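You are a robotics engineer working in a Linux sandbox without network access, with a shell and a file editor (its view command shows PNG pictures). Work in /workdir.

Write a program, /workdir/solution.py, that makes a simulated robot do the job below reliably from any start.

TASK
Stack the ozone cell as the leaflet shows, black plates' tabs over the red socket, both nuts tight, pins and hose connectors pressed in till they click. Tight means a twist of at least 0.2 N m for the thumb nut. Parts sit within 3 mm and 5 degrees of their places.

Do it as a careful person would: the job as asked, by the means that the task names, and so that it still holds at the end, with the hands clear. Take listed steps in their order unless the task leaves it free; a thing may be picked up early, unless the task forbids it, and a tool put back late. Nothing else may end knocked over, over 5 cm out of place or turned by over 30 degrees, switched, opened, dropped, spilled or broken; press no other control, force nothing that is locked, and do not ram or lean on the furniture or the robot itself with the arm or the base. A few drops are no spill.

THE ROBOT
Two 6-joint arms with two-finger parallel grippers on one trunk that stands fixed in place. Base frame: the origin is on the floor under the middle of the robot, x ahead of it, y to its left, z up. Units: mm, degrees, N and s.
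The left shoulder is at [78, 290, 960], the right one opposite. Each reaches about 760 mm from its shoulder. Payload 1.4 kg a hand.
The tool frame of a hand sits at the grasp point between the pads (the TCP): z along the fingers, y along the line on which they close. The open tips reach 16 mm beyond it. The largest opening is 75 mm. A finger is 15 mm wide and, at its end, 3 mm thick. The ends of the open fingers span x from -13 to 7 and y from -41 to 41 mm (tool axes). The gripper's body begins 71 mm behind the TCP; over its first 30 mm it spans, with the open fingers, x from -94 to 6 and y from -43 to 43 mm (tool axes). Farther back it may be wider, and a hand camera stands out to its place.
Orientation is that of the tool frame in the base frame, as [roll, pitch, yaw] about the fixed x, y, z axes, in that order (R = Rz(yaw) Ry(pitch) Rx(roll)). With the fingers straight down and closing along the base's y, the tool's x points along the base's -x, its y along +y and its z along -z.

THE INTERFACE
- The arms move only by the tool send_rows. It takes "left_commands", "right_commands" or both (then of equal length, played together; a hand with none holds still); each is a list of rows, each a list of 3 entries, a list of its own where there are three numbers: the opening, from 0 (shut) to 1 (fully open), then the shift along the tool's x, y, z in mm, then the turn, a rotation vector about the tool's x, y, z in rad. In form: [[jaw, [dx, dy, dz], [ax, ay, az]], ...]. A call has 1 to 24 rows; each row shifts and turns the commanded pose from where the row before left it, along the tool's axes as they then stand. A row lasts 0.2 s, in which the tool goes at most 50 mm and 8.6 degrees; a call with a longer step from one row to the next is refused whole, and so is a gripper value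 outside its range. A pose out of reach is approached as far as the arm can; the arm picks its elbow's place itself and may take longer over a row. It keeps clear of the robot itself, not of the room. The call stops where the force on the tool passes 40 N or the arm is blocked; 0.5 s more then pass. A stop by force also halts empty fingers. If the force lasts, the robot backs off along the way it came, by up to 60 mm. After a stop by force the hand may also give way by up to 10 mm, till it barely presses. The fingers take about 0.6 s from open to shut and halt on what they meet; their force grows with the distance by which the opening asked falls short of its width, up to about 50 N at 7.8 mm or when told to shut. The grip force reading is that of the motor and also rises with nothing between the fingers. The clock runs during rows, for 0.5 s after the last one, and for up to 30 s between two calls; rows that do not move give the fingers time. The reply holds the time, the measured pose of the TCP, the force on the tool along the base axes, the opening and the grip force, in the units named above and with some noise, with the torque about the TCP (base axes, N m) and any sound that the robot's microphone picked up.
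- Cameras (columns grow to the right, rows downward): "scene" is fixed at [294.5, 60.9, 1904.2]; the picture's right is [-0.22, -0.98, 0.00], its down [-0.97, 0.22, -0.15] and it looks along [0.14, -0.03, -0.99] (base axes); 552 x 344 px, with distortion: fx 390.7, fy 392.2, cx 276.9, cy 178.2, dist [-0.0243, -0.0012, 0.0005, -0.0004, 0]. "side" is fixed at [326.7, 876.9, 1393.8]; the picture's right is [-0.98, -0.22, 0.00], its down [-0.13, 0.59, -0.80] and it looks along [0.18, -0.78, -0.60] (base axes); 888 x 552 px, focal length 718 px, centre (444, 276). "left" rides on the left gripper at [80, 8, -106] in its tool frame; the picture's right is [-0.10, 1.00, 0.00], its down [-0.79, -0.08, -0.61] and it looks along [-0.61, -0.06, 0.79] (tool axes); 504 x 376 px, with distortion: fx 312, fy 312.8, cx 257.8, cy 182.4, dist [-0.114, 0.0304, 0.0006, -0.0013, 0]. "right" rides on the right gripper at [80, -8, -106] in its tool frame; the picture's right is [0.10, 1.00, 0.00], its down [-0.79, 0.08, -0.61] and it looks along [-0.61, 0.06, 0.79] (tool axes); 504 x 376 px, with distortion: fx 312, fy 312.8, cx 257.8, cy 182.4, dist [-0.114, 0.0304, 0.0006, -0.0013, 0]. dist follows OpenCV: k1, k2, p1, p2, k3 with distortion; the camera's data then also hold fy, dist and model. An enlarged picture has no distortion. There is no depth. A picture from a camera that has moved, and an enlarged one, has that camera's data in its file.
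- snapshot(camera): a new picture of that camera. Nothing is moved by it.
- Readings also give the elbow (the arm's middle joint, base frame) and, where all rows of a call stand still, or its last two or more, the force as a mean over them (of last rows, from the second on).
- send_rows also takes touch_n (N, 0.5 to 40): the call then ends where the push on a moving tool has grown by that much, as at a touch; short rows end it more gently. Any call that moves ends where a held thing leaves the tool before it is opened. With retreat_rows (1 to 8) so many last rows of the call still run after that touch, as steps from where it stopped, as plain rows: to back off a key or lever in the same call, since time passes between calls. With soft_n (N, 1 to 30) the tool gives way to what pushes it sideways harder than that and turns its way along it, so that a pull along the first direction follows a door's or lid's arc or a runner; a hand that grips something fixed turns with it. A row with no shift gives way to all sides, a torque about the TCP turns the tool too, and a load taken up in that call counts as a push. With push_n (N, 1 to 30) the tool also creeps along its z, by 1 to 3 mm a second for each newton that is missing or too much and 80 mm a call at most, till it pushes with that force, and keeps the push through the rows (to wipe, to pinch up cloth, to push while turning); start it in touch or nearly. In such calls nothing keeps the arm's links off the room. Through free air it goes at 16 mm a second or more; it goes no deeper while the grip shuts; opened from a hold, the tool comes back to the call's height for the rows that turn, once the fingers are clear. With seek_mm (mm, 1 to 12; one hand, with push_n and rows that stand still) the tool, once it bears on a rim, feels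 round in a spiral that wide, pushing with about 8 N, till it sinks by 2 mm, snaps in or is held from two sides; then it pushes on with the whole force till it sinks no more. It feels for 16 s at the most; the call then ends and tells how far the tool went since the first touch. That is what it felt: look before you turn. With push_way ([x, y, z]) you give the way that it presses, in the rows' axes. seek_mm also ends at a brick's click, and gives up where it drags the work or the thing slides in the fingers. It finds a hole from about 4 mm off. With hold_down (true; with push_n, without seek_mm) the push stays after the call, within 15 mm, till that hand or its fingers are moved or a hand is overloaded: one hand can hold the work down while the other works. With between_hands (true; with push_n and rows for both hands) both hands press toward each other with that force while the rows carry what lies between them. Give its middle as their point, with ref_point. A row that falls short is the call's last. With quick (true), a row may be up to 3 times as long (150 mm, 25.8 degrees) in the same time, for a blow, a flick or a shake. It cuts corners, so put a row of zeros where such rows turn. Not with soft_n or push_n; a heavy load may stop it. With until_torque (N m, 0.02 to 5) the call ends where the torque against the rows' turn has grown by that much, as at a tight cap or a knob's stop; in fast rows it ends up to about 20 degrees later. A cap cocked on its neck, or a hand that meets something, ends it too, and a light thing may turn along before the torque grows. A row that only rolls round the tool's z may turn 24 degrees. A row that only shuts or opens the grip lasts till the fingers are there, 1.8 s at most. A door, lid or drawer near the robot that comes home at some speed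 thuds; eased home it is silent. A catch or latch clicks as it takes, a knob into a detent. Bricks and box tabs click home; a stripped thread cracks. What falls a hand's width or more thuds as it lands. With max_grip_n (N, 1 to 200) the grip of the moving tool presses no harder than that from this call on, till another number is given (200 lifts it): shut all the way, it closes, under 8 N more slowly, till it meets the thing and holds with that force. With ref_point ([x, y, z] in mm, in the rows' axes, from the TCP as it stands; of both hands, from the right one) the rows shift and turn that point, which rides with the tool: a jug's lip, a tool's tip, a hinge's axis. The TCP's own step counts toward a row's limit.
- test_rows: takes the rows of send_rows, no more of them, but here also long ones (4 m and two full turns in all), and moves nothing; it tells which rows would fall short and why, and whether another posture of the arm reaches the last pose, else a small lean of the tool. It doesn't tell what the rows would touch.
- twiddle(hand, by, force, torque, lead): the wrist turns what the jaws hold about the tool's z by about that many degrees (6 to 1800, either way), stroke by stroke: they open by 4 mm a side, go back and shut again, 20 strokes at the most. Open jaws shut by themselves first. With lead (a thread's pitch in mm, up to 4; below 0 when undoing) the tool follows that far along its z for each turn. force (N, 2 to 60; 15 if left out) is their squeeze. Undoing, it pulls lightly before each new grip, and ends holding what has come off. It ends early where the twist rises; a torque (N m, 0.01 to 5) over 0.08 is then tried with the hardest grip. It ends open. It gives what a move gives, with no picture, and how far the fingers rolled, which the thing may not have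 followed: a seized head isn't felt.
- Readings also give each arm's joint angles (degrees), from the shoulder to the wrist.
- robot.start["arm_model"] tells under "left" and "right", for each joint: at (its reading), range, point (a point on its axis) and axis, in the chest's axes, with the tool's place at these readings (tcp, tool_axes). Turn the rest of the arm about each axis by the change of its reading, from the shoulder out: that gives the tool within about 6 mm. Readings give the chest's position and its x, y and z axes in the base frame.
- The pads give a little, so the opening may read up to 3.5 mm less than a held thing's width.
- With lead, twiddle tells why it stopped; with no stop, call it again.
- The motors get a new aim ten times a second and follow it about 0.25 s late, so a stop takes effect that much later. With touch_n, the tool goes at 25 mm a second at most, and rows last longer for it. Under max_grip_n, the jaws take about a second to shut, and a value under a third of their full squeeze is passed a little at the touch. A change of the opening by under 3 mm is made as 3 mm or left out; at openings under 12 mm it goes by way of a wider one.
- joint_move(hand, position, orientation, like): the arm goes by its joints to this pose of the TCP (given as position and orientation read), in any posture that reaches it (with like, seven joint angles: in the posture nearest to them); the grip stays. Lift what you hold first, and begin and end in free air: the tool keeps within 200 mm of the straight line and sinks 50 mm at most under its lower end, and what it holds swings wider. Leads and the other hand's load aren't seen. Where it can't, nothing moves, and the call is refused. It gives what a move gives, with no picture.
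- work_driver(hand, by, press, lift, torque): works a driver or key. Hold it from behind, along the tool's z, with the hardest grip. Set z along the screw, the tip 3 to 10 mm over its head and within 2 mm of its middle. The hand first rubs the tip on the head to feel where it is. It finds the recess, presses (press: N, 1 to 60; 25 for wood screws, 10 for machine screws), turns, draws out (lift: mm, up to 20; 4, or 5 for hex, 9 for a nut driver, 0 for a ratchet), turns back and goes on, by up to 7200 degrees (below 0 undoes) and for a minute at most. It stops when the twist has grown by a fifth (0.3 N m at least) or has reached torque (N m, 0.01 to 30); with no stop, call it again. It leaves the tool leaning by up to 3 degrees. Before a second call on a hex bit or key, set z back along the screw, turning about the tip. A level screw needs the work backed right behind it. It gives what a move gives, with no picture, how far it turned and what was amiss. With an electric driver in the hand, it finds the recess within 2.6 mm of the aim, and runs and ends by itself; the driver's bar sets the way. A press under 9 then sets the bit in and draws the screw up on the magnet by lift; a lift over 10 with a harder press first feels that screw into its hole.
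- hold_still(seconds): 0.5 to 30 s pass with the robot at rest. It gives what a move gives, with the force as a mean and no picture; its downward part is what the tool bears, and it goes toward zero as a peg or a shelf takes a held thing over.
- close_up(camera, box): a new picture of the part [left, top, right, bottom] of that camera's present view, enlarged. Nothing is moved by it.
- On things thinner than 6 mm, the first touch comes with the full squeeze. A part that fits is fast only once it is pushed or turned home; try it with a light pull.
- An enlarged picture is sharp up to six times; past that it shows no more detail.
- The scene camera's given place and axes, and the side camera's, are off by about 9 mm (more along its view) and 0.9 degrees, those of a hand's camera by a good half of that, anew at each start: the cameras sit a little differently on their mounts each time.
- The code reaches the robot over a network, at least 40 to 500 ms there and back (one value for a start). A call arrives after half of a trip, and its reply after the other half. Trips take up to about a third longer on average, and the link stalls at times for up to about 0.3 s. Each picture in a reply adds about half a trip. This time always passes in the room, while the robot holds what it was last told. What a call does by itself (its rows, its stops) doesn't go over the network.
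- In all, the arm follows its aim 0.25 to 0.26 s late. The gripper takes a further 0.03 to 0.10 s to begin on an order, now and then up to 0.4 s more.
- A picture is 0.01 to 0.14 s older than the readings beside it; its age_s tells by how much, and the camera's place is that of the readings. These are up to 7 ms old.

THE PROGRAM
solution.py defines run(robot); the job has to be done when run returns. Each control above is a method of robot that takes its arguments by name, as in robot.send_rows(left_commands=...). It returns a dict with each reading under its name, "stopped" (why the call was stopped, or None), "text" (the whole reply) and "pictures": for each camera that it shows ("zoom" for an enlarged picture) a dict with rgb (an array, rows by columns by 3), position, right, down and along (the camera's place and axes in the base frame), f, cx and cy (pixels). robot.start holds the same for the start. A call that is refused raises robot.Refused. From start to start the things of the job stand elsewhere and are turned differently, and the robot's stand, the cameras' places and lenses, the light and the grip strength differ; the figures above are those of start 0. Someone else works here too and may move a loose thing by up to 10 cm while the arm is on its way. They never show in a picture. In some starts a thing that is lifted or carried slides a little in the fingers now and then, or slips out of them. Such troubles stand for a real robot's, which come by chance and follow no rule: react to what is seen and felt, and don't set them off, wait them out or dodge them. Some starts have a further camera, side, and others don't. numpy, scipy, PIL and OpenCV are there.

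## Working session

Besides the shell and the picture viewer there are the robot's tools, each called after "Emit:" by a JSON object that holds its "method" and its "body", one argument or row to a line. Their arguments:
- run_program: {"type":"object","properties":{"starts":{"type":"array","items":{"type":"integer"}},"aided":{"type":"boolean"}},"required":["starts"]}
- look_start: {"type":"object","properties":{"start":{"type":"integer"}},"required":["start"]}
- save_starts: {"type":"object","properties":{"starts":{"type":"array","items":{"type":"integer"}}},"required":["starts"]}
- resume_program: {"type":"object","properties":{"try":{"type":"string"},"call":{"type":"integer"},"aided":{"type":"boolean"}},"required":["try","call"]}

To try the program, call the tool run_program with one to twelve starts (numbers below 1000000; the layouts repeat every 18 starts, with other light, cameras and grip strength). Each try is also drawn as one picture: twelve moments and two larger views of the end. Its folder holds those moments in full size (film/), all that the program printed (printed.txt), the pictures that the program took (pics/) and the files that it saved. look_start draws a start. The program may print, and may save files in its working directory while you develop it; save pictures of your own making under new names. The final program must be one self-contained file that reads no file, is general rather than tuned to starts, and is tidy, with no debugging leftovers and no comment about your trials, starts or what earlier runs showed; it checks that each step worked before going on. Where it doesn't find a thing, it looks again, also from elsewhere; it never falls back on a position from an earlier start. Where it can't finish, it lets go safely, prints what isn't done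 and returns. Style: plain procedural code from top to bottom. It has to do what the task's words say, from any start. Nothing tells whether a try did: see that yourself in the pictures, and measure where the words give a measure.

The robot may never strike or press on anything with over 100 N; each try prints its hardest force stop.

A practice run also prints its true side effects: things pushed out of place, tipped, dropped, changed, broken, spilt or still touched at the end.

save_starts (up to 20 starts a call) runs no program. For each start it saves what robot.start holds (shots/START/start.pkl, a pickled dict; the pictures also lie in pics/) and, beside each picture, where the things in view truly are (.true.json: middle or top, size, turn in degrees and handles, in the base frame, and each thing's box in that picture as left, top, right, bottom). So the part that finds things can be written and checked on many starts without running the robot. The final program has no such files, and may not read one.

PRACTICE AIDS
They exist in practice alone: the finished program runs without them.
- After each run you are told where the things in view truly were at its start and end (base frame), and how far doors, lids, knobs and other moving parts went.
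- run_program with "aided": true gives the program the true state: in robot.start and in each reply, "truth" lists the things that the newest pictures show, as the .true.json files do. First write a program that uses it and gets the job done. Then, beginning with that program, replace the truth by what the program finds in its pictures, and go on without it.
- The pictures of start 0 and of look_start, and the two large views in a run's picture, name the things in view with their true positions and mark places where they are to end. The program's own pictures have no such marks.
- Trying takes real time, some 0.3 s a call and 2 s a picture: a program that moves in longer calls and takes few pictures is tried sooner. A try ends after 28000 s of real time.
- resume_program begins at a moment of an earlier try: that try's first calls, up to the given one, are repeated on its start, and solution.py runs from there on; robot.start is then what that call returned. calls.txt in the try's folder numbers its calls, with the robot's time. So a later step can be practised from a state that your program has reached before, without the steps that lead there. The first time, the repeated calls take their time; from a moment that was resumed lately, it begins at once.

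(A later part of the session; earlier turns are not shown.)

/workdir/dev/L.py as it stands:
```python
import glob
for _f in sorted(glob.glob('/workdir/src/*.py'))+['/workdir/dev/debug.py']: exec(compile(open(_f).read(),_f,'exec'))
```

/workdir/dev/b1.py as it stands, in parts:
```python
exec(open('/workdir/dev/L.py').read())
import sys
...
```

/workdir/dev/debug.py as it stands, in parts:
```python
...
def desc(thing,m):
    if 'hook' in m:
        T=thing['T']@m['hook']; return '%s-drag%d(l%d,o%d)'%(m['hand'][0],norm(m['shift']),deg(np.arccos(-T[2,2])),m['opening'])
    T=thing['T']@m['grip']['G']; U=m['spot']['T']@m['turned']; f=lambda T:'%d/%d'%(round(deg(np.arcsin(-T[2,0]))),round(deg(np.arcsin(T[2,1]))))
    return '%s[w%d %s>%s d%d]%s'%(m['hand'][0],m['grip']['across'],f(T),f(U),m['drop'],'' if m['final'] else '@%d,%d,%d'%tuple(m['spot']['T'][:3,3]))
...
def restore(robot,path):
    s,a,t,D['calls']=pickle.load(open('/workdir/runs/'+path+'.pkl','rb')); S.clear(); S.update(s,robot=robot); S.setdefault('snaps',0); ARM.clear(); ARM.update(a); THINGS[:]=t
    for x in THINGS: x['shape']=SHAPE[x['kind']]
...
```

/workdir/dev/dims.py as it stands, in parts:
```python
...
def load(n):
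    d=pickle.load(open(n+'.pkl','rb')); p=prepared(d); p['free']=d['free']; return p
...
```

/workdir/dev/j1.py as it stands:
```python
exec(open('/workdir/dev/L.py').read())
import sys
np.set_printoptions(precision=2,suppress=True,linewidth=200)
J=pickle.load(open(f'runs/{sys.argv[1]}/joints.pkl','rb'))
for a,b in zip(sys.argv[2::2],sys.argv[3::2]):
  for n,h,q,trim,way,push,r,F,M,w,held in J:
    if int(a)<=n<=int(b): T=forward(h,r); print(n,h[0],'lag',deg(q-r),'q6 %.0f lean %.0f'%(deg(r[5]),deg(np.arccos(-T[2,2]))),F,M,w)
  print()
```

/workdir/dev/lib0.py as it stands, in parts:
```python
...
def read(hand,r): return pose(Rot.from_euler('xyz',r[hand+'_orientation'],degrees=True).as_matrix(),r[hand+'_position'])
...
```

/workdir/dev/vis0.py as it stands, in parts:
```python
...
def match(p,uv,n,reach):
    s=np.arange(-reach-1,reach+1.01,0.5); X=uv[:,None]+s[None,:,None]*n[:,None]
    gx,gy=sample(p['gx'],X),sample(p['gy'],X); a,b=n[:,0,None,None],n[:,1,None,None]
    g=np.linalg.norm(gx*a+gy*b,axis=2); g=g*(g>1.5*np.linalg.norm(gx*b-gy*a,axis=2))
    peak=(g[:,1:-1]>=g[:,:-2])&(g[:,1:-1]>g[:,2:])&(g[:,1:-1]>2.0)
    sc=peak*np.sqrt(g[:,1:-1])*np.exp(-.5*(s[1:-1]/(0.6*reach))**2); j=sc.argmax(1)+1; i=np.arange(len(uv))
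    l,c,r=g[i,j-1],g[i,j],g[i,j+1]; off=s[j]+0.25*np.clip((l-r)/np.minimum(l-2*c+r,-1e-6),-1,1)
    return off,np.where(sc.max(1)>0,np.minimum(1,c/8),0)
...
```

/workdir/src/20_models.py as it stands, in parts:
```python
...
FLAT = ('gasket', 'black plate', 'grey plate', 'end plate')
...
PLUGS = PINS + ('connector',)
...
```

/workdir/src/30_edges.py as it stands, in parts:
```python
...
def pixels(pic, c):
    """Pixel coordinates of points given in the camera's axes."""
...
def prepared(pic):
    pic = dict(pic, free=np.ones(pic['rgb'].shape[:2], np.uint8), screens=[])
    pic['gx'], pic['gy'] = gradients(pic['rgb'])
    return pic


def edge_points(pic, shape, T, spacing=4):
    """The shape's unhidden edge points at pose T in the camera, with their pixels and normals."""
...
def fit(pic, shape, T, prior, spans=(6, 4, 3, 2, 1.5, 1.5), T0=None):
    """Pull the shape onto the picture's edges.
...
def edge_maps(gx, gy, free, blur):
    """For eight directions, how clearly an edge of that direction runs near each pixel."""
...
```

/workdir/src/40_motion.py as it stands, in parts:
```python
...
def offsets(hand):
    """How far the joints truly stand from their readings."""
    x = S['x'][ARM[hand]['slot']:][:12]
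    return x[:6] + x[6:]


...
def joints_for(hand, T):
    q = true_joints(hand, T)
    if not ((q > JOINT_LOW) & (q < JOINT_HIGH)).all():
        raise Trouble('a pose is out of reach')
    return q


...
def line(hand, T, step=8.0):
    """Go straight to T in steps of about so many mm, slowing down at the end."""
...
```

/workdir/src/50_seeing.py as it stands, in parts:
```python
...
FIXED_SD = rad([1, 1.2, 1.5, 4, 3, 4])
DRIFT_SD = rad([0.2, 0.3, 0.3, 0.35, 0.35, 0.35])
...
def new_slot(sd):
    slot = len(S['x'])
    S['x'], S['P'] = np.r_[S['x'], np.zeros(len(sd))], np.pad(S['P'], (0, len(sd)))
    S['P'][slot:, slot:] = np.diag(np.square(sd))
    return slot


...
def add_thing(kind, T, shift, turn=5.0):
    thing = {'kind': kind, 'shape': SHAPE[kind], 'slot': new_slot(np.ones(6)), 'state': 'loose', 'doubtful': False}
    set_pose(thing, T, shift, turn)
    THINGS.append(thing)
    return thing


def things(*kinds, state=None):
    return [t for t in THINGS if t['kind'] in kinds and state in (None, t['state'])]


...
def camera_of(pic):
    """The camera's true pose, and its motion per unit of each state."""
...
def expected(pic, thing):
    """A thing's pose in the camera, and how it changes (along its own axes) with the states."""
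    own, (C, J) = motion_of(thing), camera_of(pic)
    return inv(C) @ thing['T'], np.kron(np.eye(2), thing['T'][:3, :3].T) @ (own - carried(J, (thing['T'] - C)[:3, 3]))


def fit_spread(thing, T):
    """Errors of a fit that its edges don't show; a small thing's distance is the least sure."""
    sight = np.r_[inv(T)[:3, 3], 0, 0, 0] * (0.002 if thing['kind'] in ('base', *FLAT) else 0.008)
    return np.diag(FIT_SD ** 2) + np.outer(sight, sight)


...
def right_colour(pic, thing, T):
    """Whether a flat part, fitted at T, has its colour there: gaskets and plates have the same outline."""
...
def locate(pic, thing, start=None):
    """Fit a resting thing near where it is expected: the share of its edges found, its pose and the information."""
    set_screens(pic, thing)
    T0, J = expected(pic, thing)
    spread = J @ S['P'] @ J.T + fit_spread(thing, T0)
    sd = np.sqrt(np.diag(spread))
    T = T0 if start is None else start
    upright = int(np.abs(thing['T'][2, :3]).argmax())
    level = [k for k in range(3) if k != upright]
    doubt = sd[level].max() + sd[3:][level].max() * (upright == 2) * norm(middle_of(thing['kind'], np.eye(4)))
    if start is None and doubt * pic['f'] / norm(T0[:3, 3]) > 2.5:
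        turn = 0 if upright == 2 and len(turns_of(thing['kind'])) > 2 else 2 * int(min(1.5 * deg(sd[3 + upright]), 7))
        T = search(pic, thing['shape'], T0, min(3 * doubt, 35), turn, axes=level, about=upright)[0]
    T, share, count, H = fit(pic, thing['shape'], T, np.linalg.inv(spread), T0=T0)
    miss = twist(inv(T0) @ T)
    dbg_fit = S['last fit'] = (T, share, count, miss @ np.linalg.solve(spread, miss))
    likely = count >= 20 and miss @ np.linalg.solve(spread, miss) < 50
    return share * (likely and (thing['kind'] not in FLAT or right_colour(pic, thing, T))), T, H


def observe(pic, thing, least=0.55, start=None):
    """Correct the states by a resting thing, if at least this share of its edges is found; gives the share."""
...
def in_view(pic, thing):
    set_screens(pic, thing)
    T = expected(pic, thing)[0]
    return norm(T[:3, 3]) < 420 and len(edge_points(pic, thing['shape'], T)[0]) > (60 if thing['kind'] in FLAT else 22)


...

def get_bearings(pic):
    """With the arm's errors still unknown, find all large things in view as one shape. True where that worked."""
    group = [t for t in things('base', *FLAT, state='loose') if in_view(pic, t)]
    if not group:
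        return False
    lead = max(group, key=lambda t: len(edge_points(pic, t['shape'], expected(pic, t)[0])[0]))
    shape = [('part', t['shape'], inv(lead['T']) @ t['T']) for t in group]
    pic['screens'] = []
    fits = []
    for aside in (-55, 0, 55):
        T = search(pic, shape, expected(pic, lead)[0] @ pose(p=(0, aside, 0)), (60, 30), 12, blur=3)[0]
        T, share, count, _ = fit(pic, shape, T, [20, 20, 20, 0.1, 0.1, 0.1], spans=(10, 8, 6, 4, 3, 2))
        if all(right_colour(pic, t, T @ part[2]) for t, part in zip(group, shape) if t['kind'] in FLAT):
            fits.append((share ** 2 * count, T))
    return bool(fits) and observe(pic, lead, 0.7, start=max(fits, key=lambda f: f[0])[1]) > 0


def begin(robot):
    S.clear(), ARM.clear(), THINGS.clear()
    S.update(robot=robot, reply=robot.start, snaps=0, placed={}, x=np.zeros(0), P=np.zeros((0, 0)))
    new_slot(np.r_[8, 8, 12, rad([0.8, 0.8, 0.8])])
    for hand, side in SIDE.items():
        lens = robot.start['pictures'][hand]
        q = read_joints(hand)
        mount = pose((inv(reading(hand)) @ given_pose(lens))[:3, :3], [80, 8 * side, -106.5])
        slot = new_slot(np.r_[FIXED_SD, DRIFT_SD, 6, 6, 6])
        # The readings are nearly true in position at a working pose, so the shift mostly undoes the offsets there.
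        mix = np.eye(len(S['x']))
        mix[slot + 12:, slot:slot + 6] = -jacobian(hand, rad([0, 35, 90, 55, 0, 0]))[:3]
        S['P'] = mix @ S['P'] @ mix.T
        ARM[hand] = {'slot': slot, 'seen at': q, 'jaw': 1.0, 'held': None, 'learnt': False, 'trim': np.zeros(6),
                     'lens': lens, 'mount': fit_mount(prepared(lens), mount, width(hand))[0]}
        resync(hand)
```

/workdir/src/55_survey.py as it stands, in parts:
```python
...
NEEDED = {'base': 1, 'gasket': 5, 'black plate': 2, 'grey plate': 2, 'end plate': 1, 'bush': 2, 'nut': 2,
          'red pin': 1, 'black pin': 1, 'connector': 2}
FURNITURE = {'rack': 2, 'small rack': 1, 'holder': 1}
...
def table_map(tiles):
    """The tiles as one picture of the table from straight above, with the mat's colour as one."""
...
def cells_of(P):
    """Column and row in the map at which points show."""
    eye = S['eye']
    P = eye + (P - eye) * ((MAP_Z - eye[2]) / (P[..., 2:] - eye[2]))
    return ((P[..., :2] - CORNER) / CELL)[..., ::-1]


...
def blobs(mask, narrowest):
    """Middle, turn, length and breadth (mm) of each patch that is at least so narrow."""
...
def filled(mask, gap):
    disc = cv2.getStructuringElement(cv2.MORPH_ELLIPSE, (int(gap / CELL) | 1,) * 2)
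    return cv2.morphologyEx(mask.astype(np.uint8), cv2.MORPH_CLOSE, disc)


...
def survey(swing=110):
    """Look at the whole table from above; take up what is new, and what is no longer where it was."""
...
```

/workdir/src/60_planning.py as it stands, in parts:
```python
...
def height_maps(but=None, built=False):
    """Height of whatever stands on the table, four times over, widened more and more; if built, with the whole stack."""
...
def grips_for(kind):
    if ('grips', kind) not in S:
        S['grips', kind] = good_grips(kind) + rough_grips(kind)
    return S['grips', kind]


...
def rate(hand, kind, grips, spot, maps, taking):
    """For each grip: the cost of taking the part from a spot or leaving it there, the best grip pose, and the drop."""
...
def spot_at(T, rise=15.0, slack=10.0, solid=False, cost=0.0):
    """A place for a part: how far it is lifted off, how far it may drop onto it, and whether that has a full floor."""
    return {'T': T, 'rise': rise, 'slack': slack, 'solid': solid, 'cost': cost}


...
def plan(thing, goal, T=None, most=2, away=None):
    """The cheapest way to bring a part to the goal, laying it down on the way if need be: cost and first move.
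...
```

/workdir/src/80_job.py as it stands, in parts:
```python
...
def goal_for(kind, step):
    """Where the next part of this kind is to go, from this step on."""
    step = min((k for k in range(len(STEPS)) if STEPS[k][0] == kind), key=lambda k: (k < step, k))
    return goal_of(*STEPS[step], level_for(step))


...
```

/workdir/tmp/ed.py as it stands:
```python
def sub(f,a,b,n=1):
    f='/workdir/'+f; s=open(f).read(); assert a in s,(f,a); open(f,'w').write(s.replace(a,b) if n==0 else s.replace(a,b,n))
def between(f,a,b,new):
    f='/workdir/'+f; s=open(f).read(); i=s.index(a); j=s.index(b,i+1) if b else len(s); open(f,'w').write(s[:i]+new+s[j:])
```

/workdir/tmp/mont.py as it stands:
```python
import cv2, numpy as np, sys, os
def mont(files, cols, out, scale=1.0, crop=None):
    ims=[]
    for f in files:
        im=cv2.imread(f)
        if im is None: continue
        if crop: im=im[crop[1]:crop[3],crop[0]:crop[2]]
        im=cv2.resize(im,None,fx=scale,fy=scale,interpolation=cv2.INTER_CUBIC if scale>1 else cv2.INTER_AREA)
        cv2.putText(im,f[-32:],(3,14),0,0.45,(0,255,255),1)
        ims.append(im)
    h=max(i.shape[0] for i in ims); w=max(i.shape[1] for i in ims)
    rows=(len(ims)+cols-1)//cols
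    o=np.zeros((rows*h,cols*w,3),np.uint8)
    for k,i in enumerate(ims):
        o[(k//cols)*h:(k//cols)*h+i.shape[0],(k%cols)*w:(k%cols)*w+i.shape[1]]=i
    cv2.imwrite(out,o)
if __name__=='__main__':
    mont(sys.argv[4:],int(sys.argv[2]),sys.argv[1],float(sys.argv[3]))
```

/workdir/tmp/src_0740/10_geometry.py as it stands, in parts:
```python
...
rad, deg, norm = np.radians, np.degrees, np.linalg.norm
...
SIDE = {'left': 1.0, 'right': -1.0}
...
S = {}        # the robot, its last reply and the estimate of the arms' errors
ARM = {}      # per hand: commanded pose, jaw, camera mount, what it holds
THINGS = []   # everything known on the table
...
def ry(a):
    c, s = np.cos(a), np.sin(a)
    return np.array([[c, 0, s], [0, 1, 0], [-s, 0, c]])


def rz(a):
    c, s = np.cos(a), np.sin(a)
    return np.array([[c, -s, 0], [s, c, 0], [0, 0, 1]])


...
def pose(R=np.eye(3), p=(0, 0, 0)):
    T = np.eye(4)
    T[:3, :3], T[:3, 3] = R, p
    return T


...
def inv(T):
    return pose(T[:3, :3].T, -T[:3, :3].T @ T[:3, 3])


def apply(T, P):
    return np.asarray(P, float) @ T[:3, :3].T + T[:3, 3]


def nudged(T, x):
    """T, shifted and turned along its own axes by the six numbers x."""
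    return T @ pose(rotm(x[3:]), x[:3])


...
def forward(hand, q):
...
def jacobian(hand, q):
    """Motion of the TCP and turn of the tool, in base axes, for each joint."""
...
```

```bash
cd /workdir && python3 - <<'P'
import sys; sys.path.insert(0,'tmp')
from ed import *
f='src/50_seeing.py'
between(f,'def get_bearings','def begin','''def likely_poses(pic, shape, T, spread, count):
    """Search the four ways in which a spread of the pose T moves a shape most in the picture; gives the best poses."""
    P, uv, n = edge_points(pic, shape, T, 9)
    root = np.linalg.cholesky(spread)
    flow = np.array([(pixels(pic, apply(nudged(T, e / 100), P)) - uv).ravel() * 100 for e in root.T])
    ways, sizes, _ = np.linalg.svd(flow, full_matrices=False)
    steps = 4.5 * np.sqrt(len(P)) / sizes[:4]
    grid = np.array(np.meshgrid(*[np.arange(-(3.3 // s), 3.3 // s + 1) * s for s in steps])).reshape(4, -1).T
    grid = grid[norm(grid, axis=1) < 3.6]
    maps = edge_maps(pic['gx'], pic['gy'], pic['free'], 3)
    way = np.round(np.arctan2(n[:, 1], n[:, 0]) * 8 / np.pi).astype(int) % 8
    score = []
    for some in np.array_split(grid, len(grid) // 2000 + 1):
        U = (uv + (some @ ways[:, :4].T @ flow).reshape(len(some), -1, 2)).round().astype(int)
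        score += list(maps[way, U[..., 1].clip(0, maps.shape[1] - 1), U[..., 0].clip(0, maps.shape[2] - 1)].mean(1))
    score, poses = np.array(score), []
    for _ in range(count):
        best = grid[score.argmax()]
        poses.append(nudged(T, root @ ways[:, :4] @ best))
        score[norm((grid - best) / steps, axis=1) < 2.5] = 0
    return poses


def get_bearings(pic):
    """With the arm's errors still unknown, find all large things in view as one shape. True where that worked."""
    group = [t for t in things('base', *FLAT, state='loose') if in_view(pic, t)]
    if not group:
        return False
    lead = max(group, key=lambda t: len(edge_points(pic, t['shape'], expected(pic, t)[0])[0]))
    shape = [('part', t['shape'], inv(lead['T']) @ t['T']) for t in group]
    T0, J = expected(pic, lead)
    spread = J @ S['P'] @ J.T + fit_spread(lead, T0)
    pic['screens'] = []
    fits = []
    for T in likely_poses(pic, shape, T0, spread, 8):
        T, share, count, _ = fit(pic, shape, T, np.linalg.inv(spread), spans=(10, 8, 6, 4, 3, 2), T0=T0)
        if all(right_colour(pic, t, T @ part[2]) for t, part in zip(group, shape) if t['kind'] in FLAT):
            fits.append((share ** 2 * count, T))
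    return bool(fits) and observe(pic, lead, 0.65, start=max(fits, key=lambda f: f[0])[1]) > 0


''')
P
cat > dev/b2.py <<'P'
exec(open('/workdir/dev/L.py').read())
import sys,re
def dbg(*a,**k): pass
class R: pass
for run_ in sys.argv[1:]:
    out=[]
    for l in open(f'/workdir/runs/{run_}/log.txt').read().split('\n'):
        m=re.match(r'\d+ learn (\w+) (\d+) (.*) <(p\d+)>',l)
        if not m or len(out)>=8: continue
        d=pickle.load(open(f'/workdir/runs/{run_}/{m[4]}.pkl','rb')); pic=prepared(d); pic['free']=d['free']; hand=m[1]
        S.clear(); ARM.clear(); THINGS.clear(); S.update(x=np.zeros(0),P=np.zeros((0,0))); new_slot(np.ones(6))
        slot=new_slot(np.r_[FIXED_SD,DRIFT_SD,6,6,6]); mix=np.eye(len(S['x'])); mix[slot+12:,slot:slot+6]=-jacobian(hand,rad([0,35,90,55,0,0]))[:3]; S['P']=mix@S['P']@mix.T
        ARM[hand]={'slot':slot,'mount':d['mount']}
        for k,T in d['things']: add_thing(k,d['C']@T,8,1)
        # common error of all things
        t0=time.time(); ok=get_bearings(pic)
        big=[t for t in things('base',*FLAT) if in_view(pic,t)]
        err=min([norm(expected(pic,t)[0][:3,3]-d['things'][THINGS.index(t) if 0 else [id(x) for x in THINGS].index(id(t))][1][:3,3]) for t in big]+[99])
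        out.append('%s%s:%d/%.2f/e%.0f/%.0fs'%(hand[0],m[2],ok,S.get('last fit',[0,0])[1],err,time.time()-t0))
    print(run_,' '.join(out),flush=True)
P
(timeout 500 python3 dev/b2.py 040_start{19,18,21,23,24,25,27} > tmp/a.txt 2>&1 &) ; timeout 500 python3 dev/b2.py 040_start{30,31,33} 039_start{2,4,8,10,11} 2>&1 | tail -12; sleep 5; tail -12 tmp/a.txt
```

```text
040_start30 l5:1/0.90/e1/2s l9:1/0.84/e1/2s l15:1/0.92/e1/2s l19:1/0.83/e0/2s r3:1/0.75/e1/1s r6:1/0.85/e0/2s r9:1/0.82/e2/2s r11:0/0.60/e7/2s
040_start31 l0:1/0.68/e9/1s l6:1/0.75/e1/1s l9:1/0.87/e6/1s l12:1/0.89/e4/1s r6:1/0.91/e1/1s r12:1/0.89/e1/2s r16:1/0.96/e0/2s r20:1/0.84/e1/2s
040_start33 l0:0/0.63/e0/1s l4:1/0.78/e2/1s l10:1/0.94/e0/2s l15:1/0.92/e1/2s r4:1/0.86/e1/2s r6:1/0.70/e1/2s r11:1/0.83/e1/2s r16:1/0.74/e1/2s
039_start2 l4:1/0.90/e0/1s l8:1/0.90/e1/2s l13:1/0.80/e1/2s l18:1/0.91/e1/2s r4:1/0.82/e1/1s r8:1/0.82/e1/2s r13:1/0.96/e0/2s r17:1/0.94/e0/2s
039_start4 l4:1/0.88/e0/1s l8:1/0.84/e1/2s l12:1/0.74/e0/2s l16:1/0.92/e1/2s r4:1/0.93/e0/1s r9:1/0.84/e1/2s r12:1/0.94/e2/2s r16:1/0.92/e1/2s
039_start8 l4:1/0.87/e1/1s l9:1/0.85/e1/2s l13:1/0.73/e1/2s l18:1/0.95/e4/1s r4:1/0.81/e1/1s r10:1/0.84/e0/2s r14:1/0.92/e0/3s r19:1/0.86/e2/2s
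039_start10 l6:1/0.81/e3/1s l10:1/0.85/e0/2s l12:0/0.61/e9/2s l16:1/0.86/e5/2s r4:1/0.83/e1/1s r8:1/0.89/e0/2s r10:1/0.94/e2/2s r13:1/0.88/e1/2s
039_start11 l2:0/0.00/e20/1s l3:0/0.00/e19/1s l3:0/0.32/e11/1s l4:0/0.40/e10/1s r0:1/0.68/e23/1s r1:1/0.77/e6/1s r2:0/0.57/e51/1s r7:1/0.86/e3/1s
040_start19 l5:1/0.88/e0/2s l9:1/0.81/e0/3s l14:1/0.73/e0/2s l19:1/0.89/e1/2s r0:1/0.77/e22/2s r0:1/0.78/e24/2s r0:1/0.71/e43/2s r0:1/0.81/e43/2s
040_start18 l0:1/0.93/e4/1s l0:1/0.91/e3/1s l0:1/0.80/e8/1s l4:1/0.85/e3/1s r6:1/0.87/e1/1s r12:1/0.87/e1/2s r16:1/0.96/e0/2s r21:1/0.88/e2/2s
040_start21 l5:1/0.88/e0/1s l9:1/0.87/e1/2s l12:1/0.82/e0/2s l16:1/0.88/e0/2s r4:1/0.73/e2/1s r8:1/0.72/e0/2s r10:1/0.68/e2/3s r13:1/0.66/e1/2s
040_start23 l5:1/0.77/e0/1s l9:1/0.79/e0/2s l15:1/0.92/e0/2s l18:1/0.79/e0/2s r5:1/0.83/e1/2s r9:1/0.79/e2/2s r11:1/0.92/e1/2s r15:1/0.91/e1/2s
040_start24 l4:1/0.81/e0/1s l8:1/0.83/e0/2s l13:1/0.78/e1/2s l17:1/0.84/e1/1s r4:1/0.75/e1/1s r7:1/0.77/e1/2s r11:1/0.90/e0/2s r17:1/0.82/e0/2s
040_start25 l4:1/0.79/e2/1s l7:1/0.79/e1/2s l10:1/0.73/e4/2s l14:1/0.79/e5/2s r5:1/0.85/e1/2s r9:1/0.81/e1/2s r13:1/0.95/e3/2s r17:1/0.88/e3/2s
040_start27 l5:1/0.90/e2/1s l9:1/0.94/e0/2s l15:1/0.83/e2/2s l20:1/0.92/e3/1s r4:1/0.79/e0/1s r9:1/0.80/e1/2s r14:1/0.93/e1/2s r19:1/0.94/e0/2s
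```

```bash
cd /workdir && ls runs/040_start18/film | head -20; grep -E "^(41[0-9]|40[0-9]) " runs/040_start18/log.txt | cut -c1-150; python3 - <<'P'
from PIL import Image
im=Image.open('/workdir/runs/040_start18/film.png'); print(im.size)
P
grep -n "" runs/040_start18/calls.txt | sed -n '410,420p' | cut -c1-160
```

```text
00_0s.png
01_35s.png
02_104s.png
03_154s.png
04_251s.png
05_345s.png
06_537s.png
07_748s.png
08_919s.png
09_1056s.png
10_1197s.png
11_1320s.png
403 land 0 0.00 0.00 0.21 [1. 1.3 85.7] tilt[-0.2 -0.8] F[0.7 2. -1.7] 51.7
405 ledge 0 0 0 77.0 (-2.00 0.90 4.00)
407 ledge 0 3 0 69.7 (-0.20 0.30 -1.40)
408 low 50.0 58.3 (-3.80 0.80 -1.10) 51.7
411 set 0.74 [0.1 0.9 1.7 -0.3 -0.5 -0.2] <p411>
411 CK 7 clock 1083.4 real 1029
411 move 8 gasket [716.5 20.6 756.8] l[w10 -11/-45>-11/-45 d0]@443,368,756
414 look gasket (0.95 248 1.61) [716.5 20.5 756.8] <p414>
417 down 17.0 [6.1 -2.4 17. ] (-1.60 -0.20 2.30)
417 TROUBLE the fingers do not get down beside the gasket
(1280, 1000)
410:410 1083.4 s send_rows
411:411 1083.6 s snapshot
412:412 1085.7 s send_rows
413:413 1089.2 s send_rows
414:414 1089.4 s snapshot
415:415 1093.7 s send_rows
416:416 1097.7 s send_rows
417:417 1100.8 s send_rows
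418:418 1103.4 s send_rows
419:419 1108.9 s send_rows
420:420 1113.0 s send_rows
```

```bash
cd /workdir && python3 tmp/mont.py tmp/v101.png 2 0.85 runs/040_start18/p414.jpg runs/040_start18/film/10_1197s.png
```

```text
(no output)
```

View /workdir/tmp/v101.png

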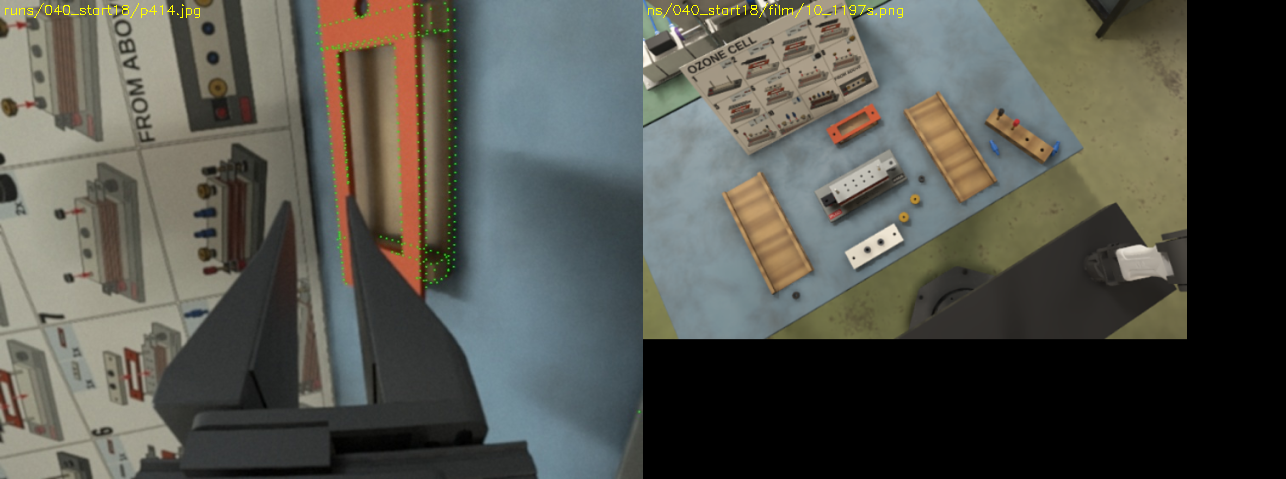

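```bash
cd /workdir && t() { grep -E "^[0-9]+ (move|TROUBLE|look|down|inspect|press|left|set)" runs/040_start$1/log.txt | cut -c1-135 | grep -B$2 -A$3 TROUBLE | grep -v '^--' | head -$4; }; t 25 3 1 44
```

```text
176 move 5 black plate [485.2 -244.1 756.8] r[w52 40/0>40/0 d7]
179 look black plate (0.84 373 9.44) [498.9 -241.6 756.7] <p179>
184 down 16.2 [10.9 -10.3 16.2] (-1.50 2.10 14.7)
184 TROUBLE the fingers do not get down beside the black plate
196 move 5 black plate [498.9 -241.6 756.7] r[w52 40/0>40/0 d7]
289 set 0.82 [0.3 -0.7 0.1 0.3 0.2 -0. ] <p289>
289 move 9 end plate [629.2 131.5 740.1] l[w52 50/0>50/0 d1]
292 look end plate (0.56 339 12.4) [629.2 131.6 740.1] <p292>
292 TROUBLE the end plate is not where it was
303 move 9 end plate [628.7 130.9 740. ] l[w52 50/0>50/0 d1]
385 set 0.82 [0.1 -0.5 0.3 0.1 0.6 0. ] <p385>
385 move 12 nut [337.6 17.8 740.5] l[w26 -5/0>-5/0 d0]
392 look nut (0.14 278 9.13) [337.6 17.8 740.5] <p392>
392 TROUBLE the nut is not where it was
408 inspect nut (0.74 0.33) [354.9 -75.9 740.1] [-0. -0. 1.] <p408>
869 move 17 connector [658.4 -199. 747.9] r[w10 -4/-30>-5/0 d0]@361,-102,748
876 look connector (0.68 340 1.13) [658.8 -199.2 747.9] <p876>
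879 down 0.48 [-0.1 -0.7 0.5] (0.30 0.10 1.30)
880 TROUBLE the fingers missed the connector
892 move 17 connector [658.8 -199.2 747.9] r[w10 -4/-30>-5/0 d0]@361,-102,748
916 move 17 connector [358.7 -103.3 748. ] r[w16 45/0>-45/0 d0]
921 look connector (0.67 281 1.50) [360.4 -106. 747.9] <p921>
926 down 46.8 [-25.4 -8.8 46.8] (2.10 5.10 7.60)
926 TROUBLE the fingers do not get down beside the connector
937 move 17 connector [360.4 -106. 747.9] r[w16 45/0>-45/0 d0]
942 look connector (0.65 301 5.31) [360.9 -106.9 747.9] <p942>
947 down 54.4 [12.6 -11.5 54.4] (-0.80 -1.10 0.30)
947 TROUBLE the fingers do not get down beside the connector
956 move 17 connector [360.9 -106.9 747.9] r[w16 45/0>-45/0 d0]
961 look connector (0.00 0 0.00) [360.8 -107.1 747.9] <p961>
961 TROUBLE the connector is not where it was
977 inspect connector (0.00 0.00 -0.06 -0.06) [361.6 -105. 748. ] [-0.9 0.5 0. ] <p977>
977 TROUBLE no connector can be reached
993 inspect connector (0.00 0.00 -0.06 -0.06) [362.7 -103. 748. ] [-0.9 0.4 0. ] <p993>
993 TROUBLE no connector can be reached
```

```bash
cd /workdir && python3 tmp/mont.py tmp/v102.png 3 0.55 runs/040_start25/p179.jpg runs/040_start25/p292.jpg runs/040_start25/p921.jpg runs/040_start25/p942.jpg runs/040_start25/p961.jpg runs/040_start25/p977.jpg; sed -n '/^916 /,$p' runs/040_start25/log.txt | cut -c1-150 | head -14; python3 dev/j1.py 040_start25 922 927 2>&1 | cut -c1-170 | head
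```

```text
916 move 17 connector [358.7 -103.3 748. ] r[w16 45/0>-45/0 d0]
921 look connector (0.67 281 1.50) [360.4 -106. 747.9] <p921>
926 down 46.8 [-25.4 -8.8 46.8] (2.10 5.10 7.60)
926 TROUBLE the fingers do not get down beside the connector
937 move 17 connector [360.4 -106. 747.9] r[w16 45/0>-45/0 d0]
942 look connector (0.65 301 5.31) [360.9 -106.9 747.9] <p942>
947 down 54.4 [12.6 -11.5 54.4] (-0.80 -1.10 0.30)
947 TROUBLE the fingers do not get down beside the connector
956 move 17 connector [360.9 -106.9 747.9] r[w16 45/0>-45/0 d0]
961 look connector (0.00 0 0.00) [360.8 -107.1 747.9] <p961>
961 TROUBLE the connector is not where it was
977 inspect connector (0.00 0.00 -0.06 -0.06) [361.6 -105. 748. ] [-0.9 0.5 0. ] <p977>
977 TROUBLE no connector can be reached
993 inspect connector (0.00 0.00 -0.06 -0.06) [362.7 -103. 748. ] [-0.9 0.4 0. ] <p993>
```

View /workdir/tmp/v102.png

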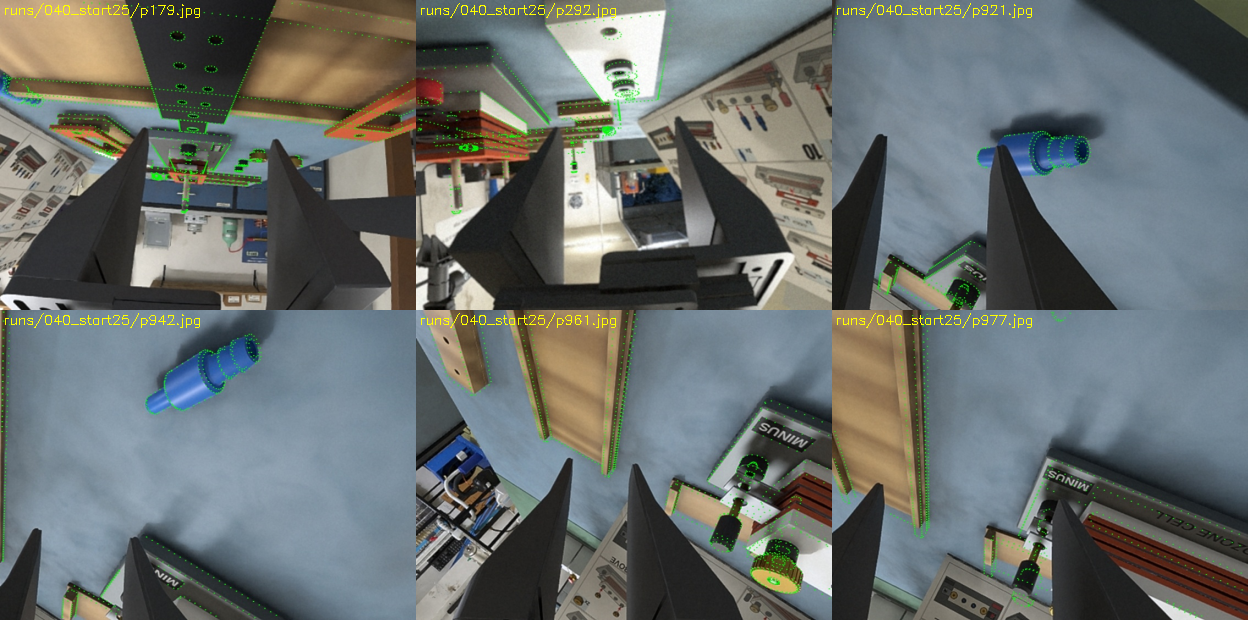

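```bash
cd /workdir && cat dev/j1.py | cut -c1-250; ls runs/040_start25/*.pkl | grep -v /p; sed -n '916,930p' runs/040_start25/calls.txt | cut -c1-100; grep -c TEXT runs/040_start25/log.txt; grep TEXT runs/040_start*/log.txt | grep -v -E "heard|torque" | cut -c1-260 | head
```

```text
exec(open('/workdir/dev/L.py').read())
import sys
np.set_printoptions(precision=2,suppress=True,linewidth=200)
J=pickle.load(open(f'runs/{sys.argv[1]}/joints.pkl','rb'))
for a,b in zip(sys.argv[2::2],sys.argv[3::2]):
  for n,h,q,trim,way,push,r,F,M,w,held in J:
    if int(a)<=n<=int(b): T=forward(h,r); print(n,h[0],'lag',deg(q-r),'q6 %.0f lean %.0f'%(deg(r[5]),deg(np.arccos(-T[2,2]))),F,M,w)
  print()
runs/040_start25/ck_0.pkl
runs/040_start25/ck_1.pkl
runs/040_start25/ck_10.pkl
runs/040_start25/ck_11.pkl
runs/040_start25/ck_12.pkl
runs/040_start25/ck_13.pkl
runs/040_start25/ck_14.pkl
runs/040_start25/ck_15.pkl
runs/040_start25/ck_16.pkl
runs/040_start25/ck_2.pkl
runs/040_start25/ck_3.pkl
runs/040_start25/ck_4.pkl
runs/040_start25/ck_5.pkl
runs/040_start25/ck_6.pkl
runs/040_start25/ck_7.pkl
runs/040_start25/ck_8.pkl
runs/040_start25/ck_9.pkl
runs/040_start25/ck_start.pkl
runs/040_start25/joints.pkl
916 2552.9 s send_rows
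917 2554.5 s send_rows
918 2559.8 s send_rows
919 2560.8 s send_rows
920 2561.2 s snapshot
921 2561.8 s close_up
922 2563.2 s send_rows
923 2567.5 s send_rows
924 2571.7 s send_rows
925 2576.0 s send_rows
926 2579.2 s send_rows
927 2582.1 s send_rows
928 2584.8 s send_rows
929 2587.5 s send_rows
930 2589.9 s send_rows
11
runs/040_start23/log.txt:886 TEXT stopped in row 5 (right hand): the arm was blocked; the commanded pose is now the measured one
runs/040_start23/log.txt:905 TEXT stopped in row 5 (right hand): the arm was blocked; the commanded pose is now the measured one
runs/040_start24/log.txt:790 TEXT stopped in row 5 (right hand): the arm was blocked; the commanded pose is now the measured one
runs/040_start33/log.txt:724 TEXT stopped in row 5 (right hand): the arm was blocked; the commanded pose is now the measured one
```

```bash
cd /workdir && cat > tmp/a.py <<'P'
exec(open('/workdir/dev/L.py').read())
for n in (876,921,942,961,977):
    d=pickle.load(open(f'runs/040_start25/p{n}.pkl','rb')); T=forward(d['hand'],d['q']); print(n,d['hand'],deg(d['q']),T[:3,3],T[:3,2].round(2)*10,T[:3,0].round(2)*10)
restore(None,'040_start25/ck_16')
t=things('connector',state='loose')[0]; t['T']=pose(rz(np.arctan2(.5,-.9))@ry(np.pi/2),(358.7,-103.3,748))
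c,m=plan(t,goal_for('connector',17)); T=t['T']@m['grip']['G']; print(c,desc(t,m),deg(joints_for(m['hand'],T)),T[:3,3], deg(offsets('right')))
P
python3 tmp/a.py
```

```text
876 right [ 18.9  54.7  72.   24.3   4.3 -99.3] [ 635.1 -162.3  810.4] [ 4.8  0.9 -8.7] [ 4.2 -9.   1.4]
921 right [ 52.3  27.  119.2  31.1  38.9  29.7] [ 311.7 -117.9  806.5] [ 5.2 -3.6 -7.8] [-8.3 -4.4 -3.5]
942 right [47.8 33.2 98.2 47.1 38.5 30.6] [363.1 -94.1 845.1] [ 4.8 -4.  -7.8] [-8.7 -3.6 -3.4]
961 right [36.5 45.5 70.2 66.4 41.4 30.3] [ 444.7 -131.9  881.2] [ 3.7 -5.5 -7.5] [-9.3 -2.2 -3. ]
977 right [40.6 41.  77.  64.3 32.4 33.1] [402.2 -97.  871.5] [ 3.2 -4.3 -8.4] [-9.4 -2.  -2.6]
16.921727216268145 r[w16 45/0>-45/0 d0] [ 53.3  33.4 122.6  17.   48.4  76.6] [331.4 -88.1 756.9] [-0.9  0.3  0.7 -2.6 -4.   1.3]
```

```bash
cd /workdir && sed -n '/move 13 nut/,$p' runs/040_start31/log.txt | grep -vE "^[0-9]+ (base|near|  at)" | cut -c1-140 | head -42; cat > tmp/a.py <<'P'
exec(open('/workdir/dev/L.py').read())
restore(None,'040_start30/ck_13')
for t in things(*PLUGS,'holder'): print(t['kind'],t['state'],t['T'][:3,3],t['T'][:3,2])
t=things('red pin')[0]; maps=height_maps(t); g=grips_for('red pin'); goal=goal_for('red pin',14)
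for h in SIDE:
    a=rate(h,'red pin',g,spot_at(t['T'],40),maps,True)[0]; b=rate(h,'red pin',g,goal,maps,False)[0]; print(h,np.isfinite(a).sum(),np.isfinite(b).sum(),np.isfinite(a+b).sum(),deg(offsets(h)))
    print(np.flatnonzero(np.isfinite(a[:31]))*5-75,np.flatnonzero(np.isfinite(b[:31]))*5-75)
P
python3 tmp/a.py
```

```text
569 move 13 nut [679.8 -28.9 739.8] r[w26 50/0>50/0 d0]
575 look nut (0.77 257 2.23) [679.8 -28.9 739.7] <p575>
579 down -1.84 [-0.7 0.2 -1.8] (-2.80 -0.70 1.00)
586 held nut (0.64 0.65) 323 [1.9 -0.1 -1.7 0.3 -0.2 -0.1] 24.6
589 land 0 0.00 0.00 0.32 [-61.5 -0.4 96.5] tilt[0.3 0.6] F[-0.7 0.4 3.3] 24.6
591 held nut (0.62 0.63) 291 [0.3 -0. -0.4 0.1 -0. -0.1] 24.6
591 at [-61.7 -0.1 95.2] tilt[0.4 0.5] F[-0.7 0.4 3.3]
599 land 1 0.00 1.00 0.58 [-61.3 -0.8 95.2] tilt[0.1 0.4] F[-0.8 1.3 2.1] 24.5
599 at [-61.4 -1. 94.9] tilt[0.1 0.4] F[-0.8 1.3 2.1]
605 land 2 0.00 1.00 0.17 [-62.5 -1.3 94.9] tilt[0.3 0.8] F[-5.1 2.9 0.3] 24.5
605 at [-62.5 -1.3 94.8] tilt[0.3 0.8] F[-5.1 2.9 0.3]
612 land 3 0.00 1.00 0.46 [-61.9 0.5 94.7] tilt[0.4 0.2] F[-1.7 1.7 2.4] 24.5
614 held nut (0.67 0.72) 336 [-3.6 0.2 4.7 -0.4 1.6 -0. ] 24.5
614 at [-63.1 -5.2 94.6] tilt[-0.4 -1.2] F[-1.7 1.7 2.4]
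620 land 4 0.00 0.00 0.14 [-60.8 -1.7 94.9] tilt[0. 0.7] F[1.5 -0.3 2.2] 24.5
620 at [-60.8 -1.8 94.7] tilt[0. 0.7] F[1.5 -0.3 2.2]
625 land 5 0.00 0.00 0.39 [-61.6 -0.3 94.1] tilt[0.3 0.5] F[-3.6 3. 2. ] 24.5
625 at [-61.6 -0.3 94.2] tilt[0.3 0.5] F[-3.6 3. 2. ]
628 land 6 0.00 1.00 0.05 [-61.5 0.4 94.5] tilt[0.4 0.4] F[-3. 1.8 0.9] 24.5
630 held nut (0.73 0.73) 366 [-0.7 0.1 0.8 -0. -0.1 -0.1] 24.5
630 at [-61.8 -0.1 94.5] tilt[0.5 0.4] F[-3. 1.8 0.9]
636 land 7 0.25 1.25 0.25 [-61.7 0.5 94.5] tilt[-0. 0.6] F[-0.4 -0.1 2.6] 24.5
636 at [-61.7 0.5 94.5] tilt[-0. 0.6] F[-0.4 -0.1 2.6]
640 land 8 0.25 1.75 0.25 [-60.3 1.2 96.2] tilt[-0. 0.8] F[2.5 -2.2 2.4] 24.3
640 at [-60.4 1. 95.7] tilt[-0. 0.8] F[2.5 -2.2 2.4]
646 land 9 0.00 1.75 0.20 [-60.9 0.5 95.5] tilt[0.1 0.5] F[-3.1 1.8 0.8] 24.3
648 held nut (0.61 0.66) 342 [4.4 -0.4 -4.6 0.1 -0.9 -0.2] 24.3
648 at [-59.5 6.4 94.8] tilt[0.5 1.3] F[-3.1 1.8 0.8]
654 land 10 0.25 1.50 0.32 [-60.6 0.5 95.2] tilt[-0.3 0.3] F[-1.3 0.8 2.4] 24.3
654 at [-60.7 0.3 94.9] tilt[-0.3 0.3] F[-1.3 0.8 2.4]
659 land 11 0.00 1.25 0.33 [-61.1 0.3 95.3] tilt[-0.2 0.5] F[0.1 -0.1 1.9] 24.3
659 at [-61.1 0.1 95. ] tilt[-0.2 0.5] F[0.1 -0.1 1.9]
660 TROUBLE the nut does not go into its place
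664 held nut (0.62 0.64) 302 [-2.2 0.3 2.7 -0.4 0.6 -0.2] 24.3
677 move 13 nut [663.5 3. 740. ] r[w26 50/0>50/0 d0]
682 look nut (0.32 291 2.41) [663.5 3. 740. ] <p682>
682 TROUBLE the nut is not where it was
691 move 13 nut [662.1 1.1 740. ] r[w26 50/0>50/0 d0]
696 look nut (0.25 289 2.57) [662.1 1.1 740. ] <p696>
696 TROUBLE the nut is not where it was
705 move 13 nut [662.2 1.1 740. ] r[w26 50/0>50/0 d0]
710 look nut (0.28 185 1.01) [662.2 1.1 740. ] <p710>
connector loose [ 360.7 -359.2  747.5] [-0.2  1.   0. ]
connector loose [344.1 110.2 747.7] [ 0.4 -0.9 -0. ]Traceback (most recent call last):
  File "/workdir/tmp/a.py", line 4, in <module>
    t=things('red pin')[0]; maps=height_maps(t); g=grips_for('red pin'); goal=goal_for('red pin',14)
      ~~~~~~~~~~~~~~~~~^^^
IndexError: list index out of range
```

```bash
cd /workdir && cat > tmp/a.py <<'P'
exec(open('/workdir/dev/L.py').read())
import glob,json
d='runs/040_start30/pics/'
fs=sorted(glob.glob(d+'*_zoom.png'),key=lambda f:int(f.split('/')[-1].split('_')[0]))[:9]
print([f.split('/')[-1] for f in fs]); print(open(fs[0][:-4]+'.json').read()[:300].replace('\n',''))
P
python3 tmp/a.py; grep -n "def load_survey" -A14 dev/o3.py | cut -c1-220; python3 tmp/mont.py tmp/v103.png 4 0.45 runs/040_start31/p586.jpg runs/040_start31/p614.jpg runs/040_start31/p648.jpg runs/040_start31/p682.jpg
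```

```text
['005_zoom.png', '006_zoom.png', '007_zoom.png', '008_zoom.png', '009_zoom.png', '010_zoom.png', '015_zoom.png', '016_zoom.png', '017_zoom.png']
{"position": [103.4, 220.3, 1829.0], "right": [-0.5036, -0.8639, 0.0], "down": [-0.8029, 0.4681, -0.3691], "along": [0.3189, -0.1859, -0.9294], "f": 862.6, "cx": 538.1, "cy": 328.7, "age_s": 0.039}
9:def load_survey(s):
10-    d=pickle.load(open(sorted(glob.glob(f'runs/*_start{s}/survey*.pkl'))[-1],'rb'))
11-    S.clear(); THINGS.clear(); S.update(x=np.zeros(0),P=np.zeros((0,0))); new_slot(np.r_[8,8,12,rad([.8,.8,.8])])
12-    tiles=[prepared(t) for t in d['tiles']]; S['eye']=camera_of(tiles[0])[0][:3,3]; return tiles
13-if __name__=='__main__':
14-  for s in SS:
15-    tiles=load_survey(s); t0=time.time(); im=table_map(tiles); F=find_all(im)
16-    c=collections.Counter(k for k,_ in F)
17-    print(s,'%.1fs'%(time.time()-t0),{k:c[k] for k in list(NEEDED)+['rack','small rack','holder'] if c[k]!=dict(NEEDED,rack=2,holder=1,**{'small rack':1})[k]})
18-    print('    ',' '.join('%s %.2f'%(k,v) for v,k,_ in sorted(S.pop('rounds',[]),key=lambda r:(r[1],-r[0]))))
19-    o=np.ascontiguousarray((im*[90,110,125]).clip(0,255).astype(np.uint8)[:,:,::-1])
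20-    for k,T in F:
21-        p=cells_of(T[:3,3]).astype(int); q=cells_of(apply(T,[0,0,47] if k=='connector' else [40,0,0] if k not in('nut','bush') else [0,0,0])).astype(int)
22-        cv2.line(o,tuple(map(int,p)),tuple(map(int,q)),(0,255,0)); cv2.putText(o,k,tuple(map(int,p)),0,.4,(0,255,255))
23-    cv2.imwrite(f'tmp/z{s:02d}.png',o[150:600,130:1050])
```

View /workdir/tmp/v103.png

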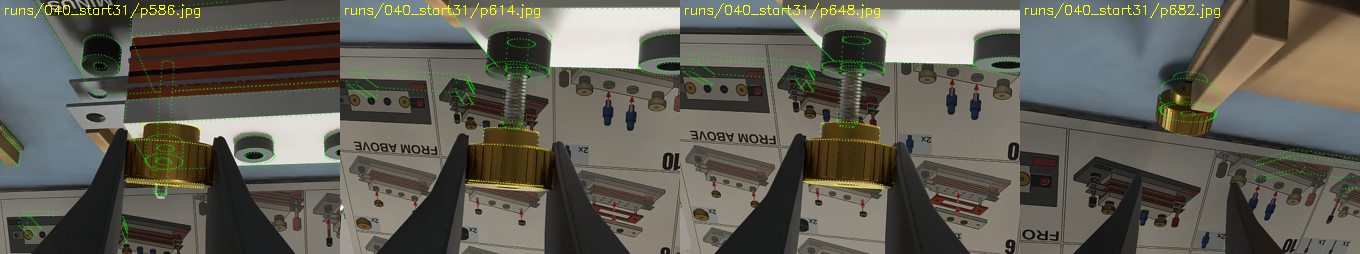

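```bash
cd /workdir && cat > dev/sv.py <<'P'
exec(open('/workdir/dev/L.py').read())
import sys,json,collections
def park(h,s): pass
def surveys(run_):
    """tile sets of a run: scene snapshot followed by zooms"""
    d=f'/workdir/runs/{run_}/pics/'; fs=sorted(glob.glob(d+'*.json'),key=lambda f:int(f.split('/')[-1].split('_')[0])); out=[]; cur=None
    for f in fs:
        if f.endswith('_scene.json'): cur=[]; out.append(cur)
        elif f.endswith('_zoom.json') and cur is not None and json.load(open(f))['position'][2]>1500: cur.append(f)
        else: cur=None
    return [o for o in out if o]
def tiles_of(fs): return [prepared(dict({k:np.array(v) if isinstance(v,list) else v for k,v in json.load(open(f)).items()},rgb=np.ascontiguousarray(cv2.imread(f[:-5]+'.png')[:,:,::-1]))) for f in fs]
def fresh():
    S.clear(); THINGS.clear(); S.update(x=np.zeros(0),P=np.zeros((0,0))); new_slot(np.r_[8,8,12,rad([.8,.8,.8])])
def picture(name,tiles,crop=(slice(150,600),slice(130,1050))):
    im=table_map(tiles); o=np.ascontiguousarray((im*[90,110,125]).clip(0,255).astype(np.uint8)[:,:,::-1])
    for t in THINGS:
        if t['state']!='loose': continue
        k,T=t['kind'],t['T']; p=cells_of(T[:3,3]).astype(int); q=cells_of(apply(T,[0,0,47] if k in PLUGS else [40,0,0] if k not in('nut','bush') else [0,0,0])).astype(int)
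        cv2.line(o,tuple(map(int,p)),tuple(map(int,q)),(0,255,0)); cv2.putText(o,k[:5],tuple(map(int,p+[6,-6])),0,.35,(0,255,255))
    cv2.imwrite(name,o[crop])
if __name__=='__main__':
  for run_ in sys.argv[1:]:
    fresh(); out=[]
    for fs in surveys(run_)[:2]:
        tiles=tiles_of(fs); overhead_tiles=lambda:tiles; survey()
        out.append({k:len(things(k)) for k,n in dict(NEEDED,**FURNITURE).items() if len(things(k))!=n})
        if len(out)==1: picture(f'tmp/z_{run_}.png',tiles)
        if not out[-1]: break
    print(run_,out,flush=True)
P
python3 dev/sv.py 040_start30
```

```text
040_start30 [{'red pin': 0, 'black pin': 0, 'holder': 0}, {'red pin': 0, 'black pin': 0, 'holder': 0}]
```

```bash
cd /workdir && cat > tmp/a.py <<'P'
exec(open('/workdir/dev/sv.py').read().split("if __name__")[0])
fresh(); tiles=tiles_of(surveys('040_start30')[0]); S['eye']=camera_of(tiles[0])[0][:3,3]
im=table_map(tiles); red,green,blue=im.transpose(2,0,1); wood=((red>1.65*blue)&(red>1.15*green))
o=(im*[90,110,125]).clip(0,255).astype(np.uint8)[:,:,::-1]
cv2.imwrite('tmp/v104.png',np.hstack([o[240:500,180:480],np.dstack([wood*255]*3)[240:500,180:480].astype(np.uint8),np.dstack([filled(wood,13)*255]*3)[240:500,180:480]]))
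print([(np.round(b[0]),round(b[2]),round(b[3])) for b in blobs(filled(wood,13),31)])
P
python3 tmp/a.py
```

```text
[(array([393., 464.]), 126, 32), (array([545., 458.]), 155, 69), (array([818., 440.]), 66, 32), (array([307., 368.]), 212, 70), (array([410., 360.]), 179, 156), (array([812., 336.]), 177, 155)]
```

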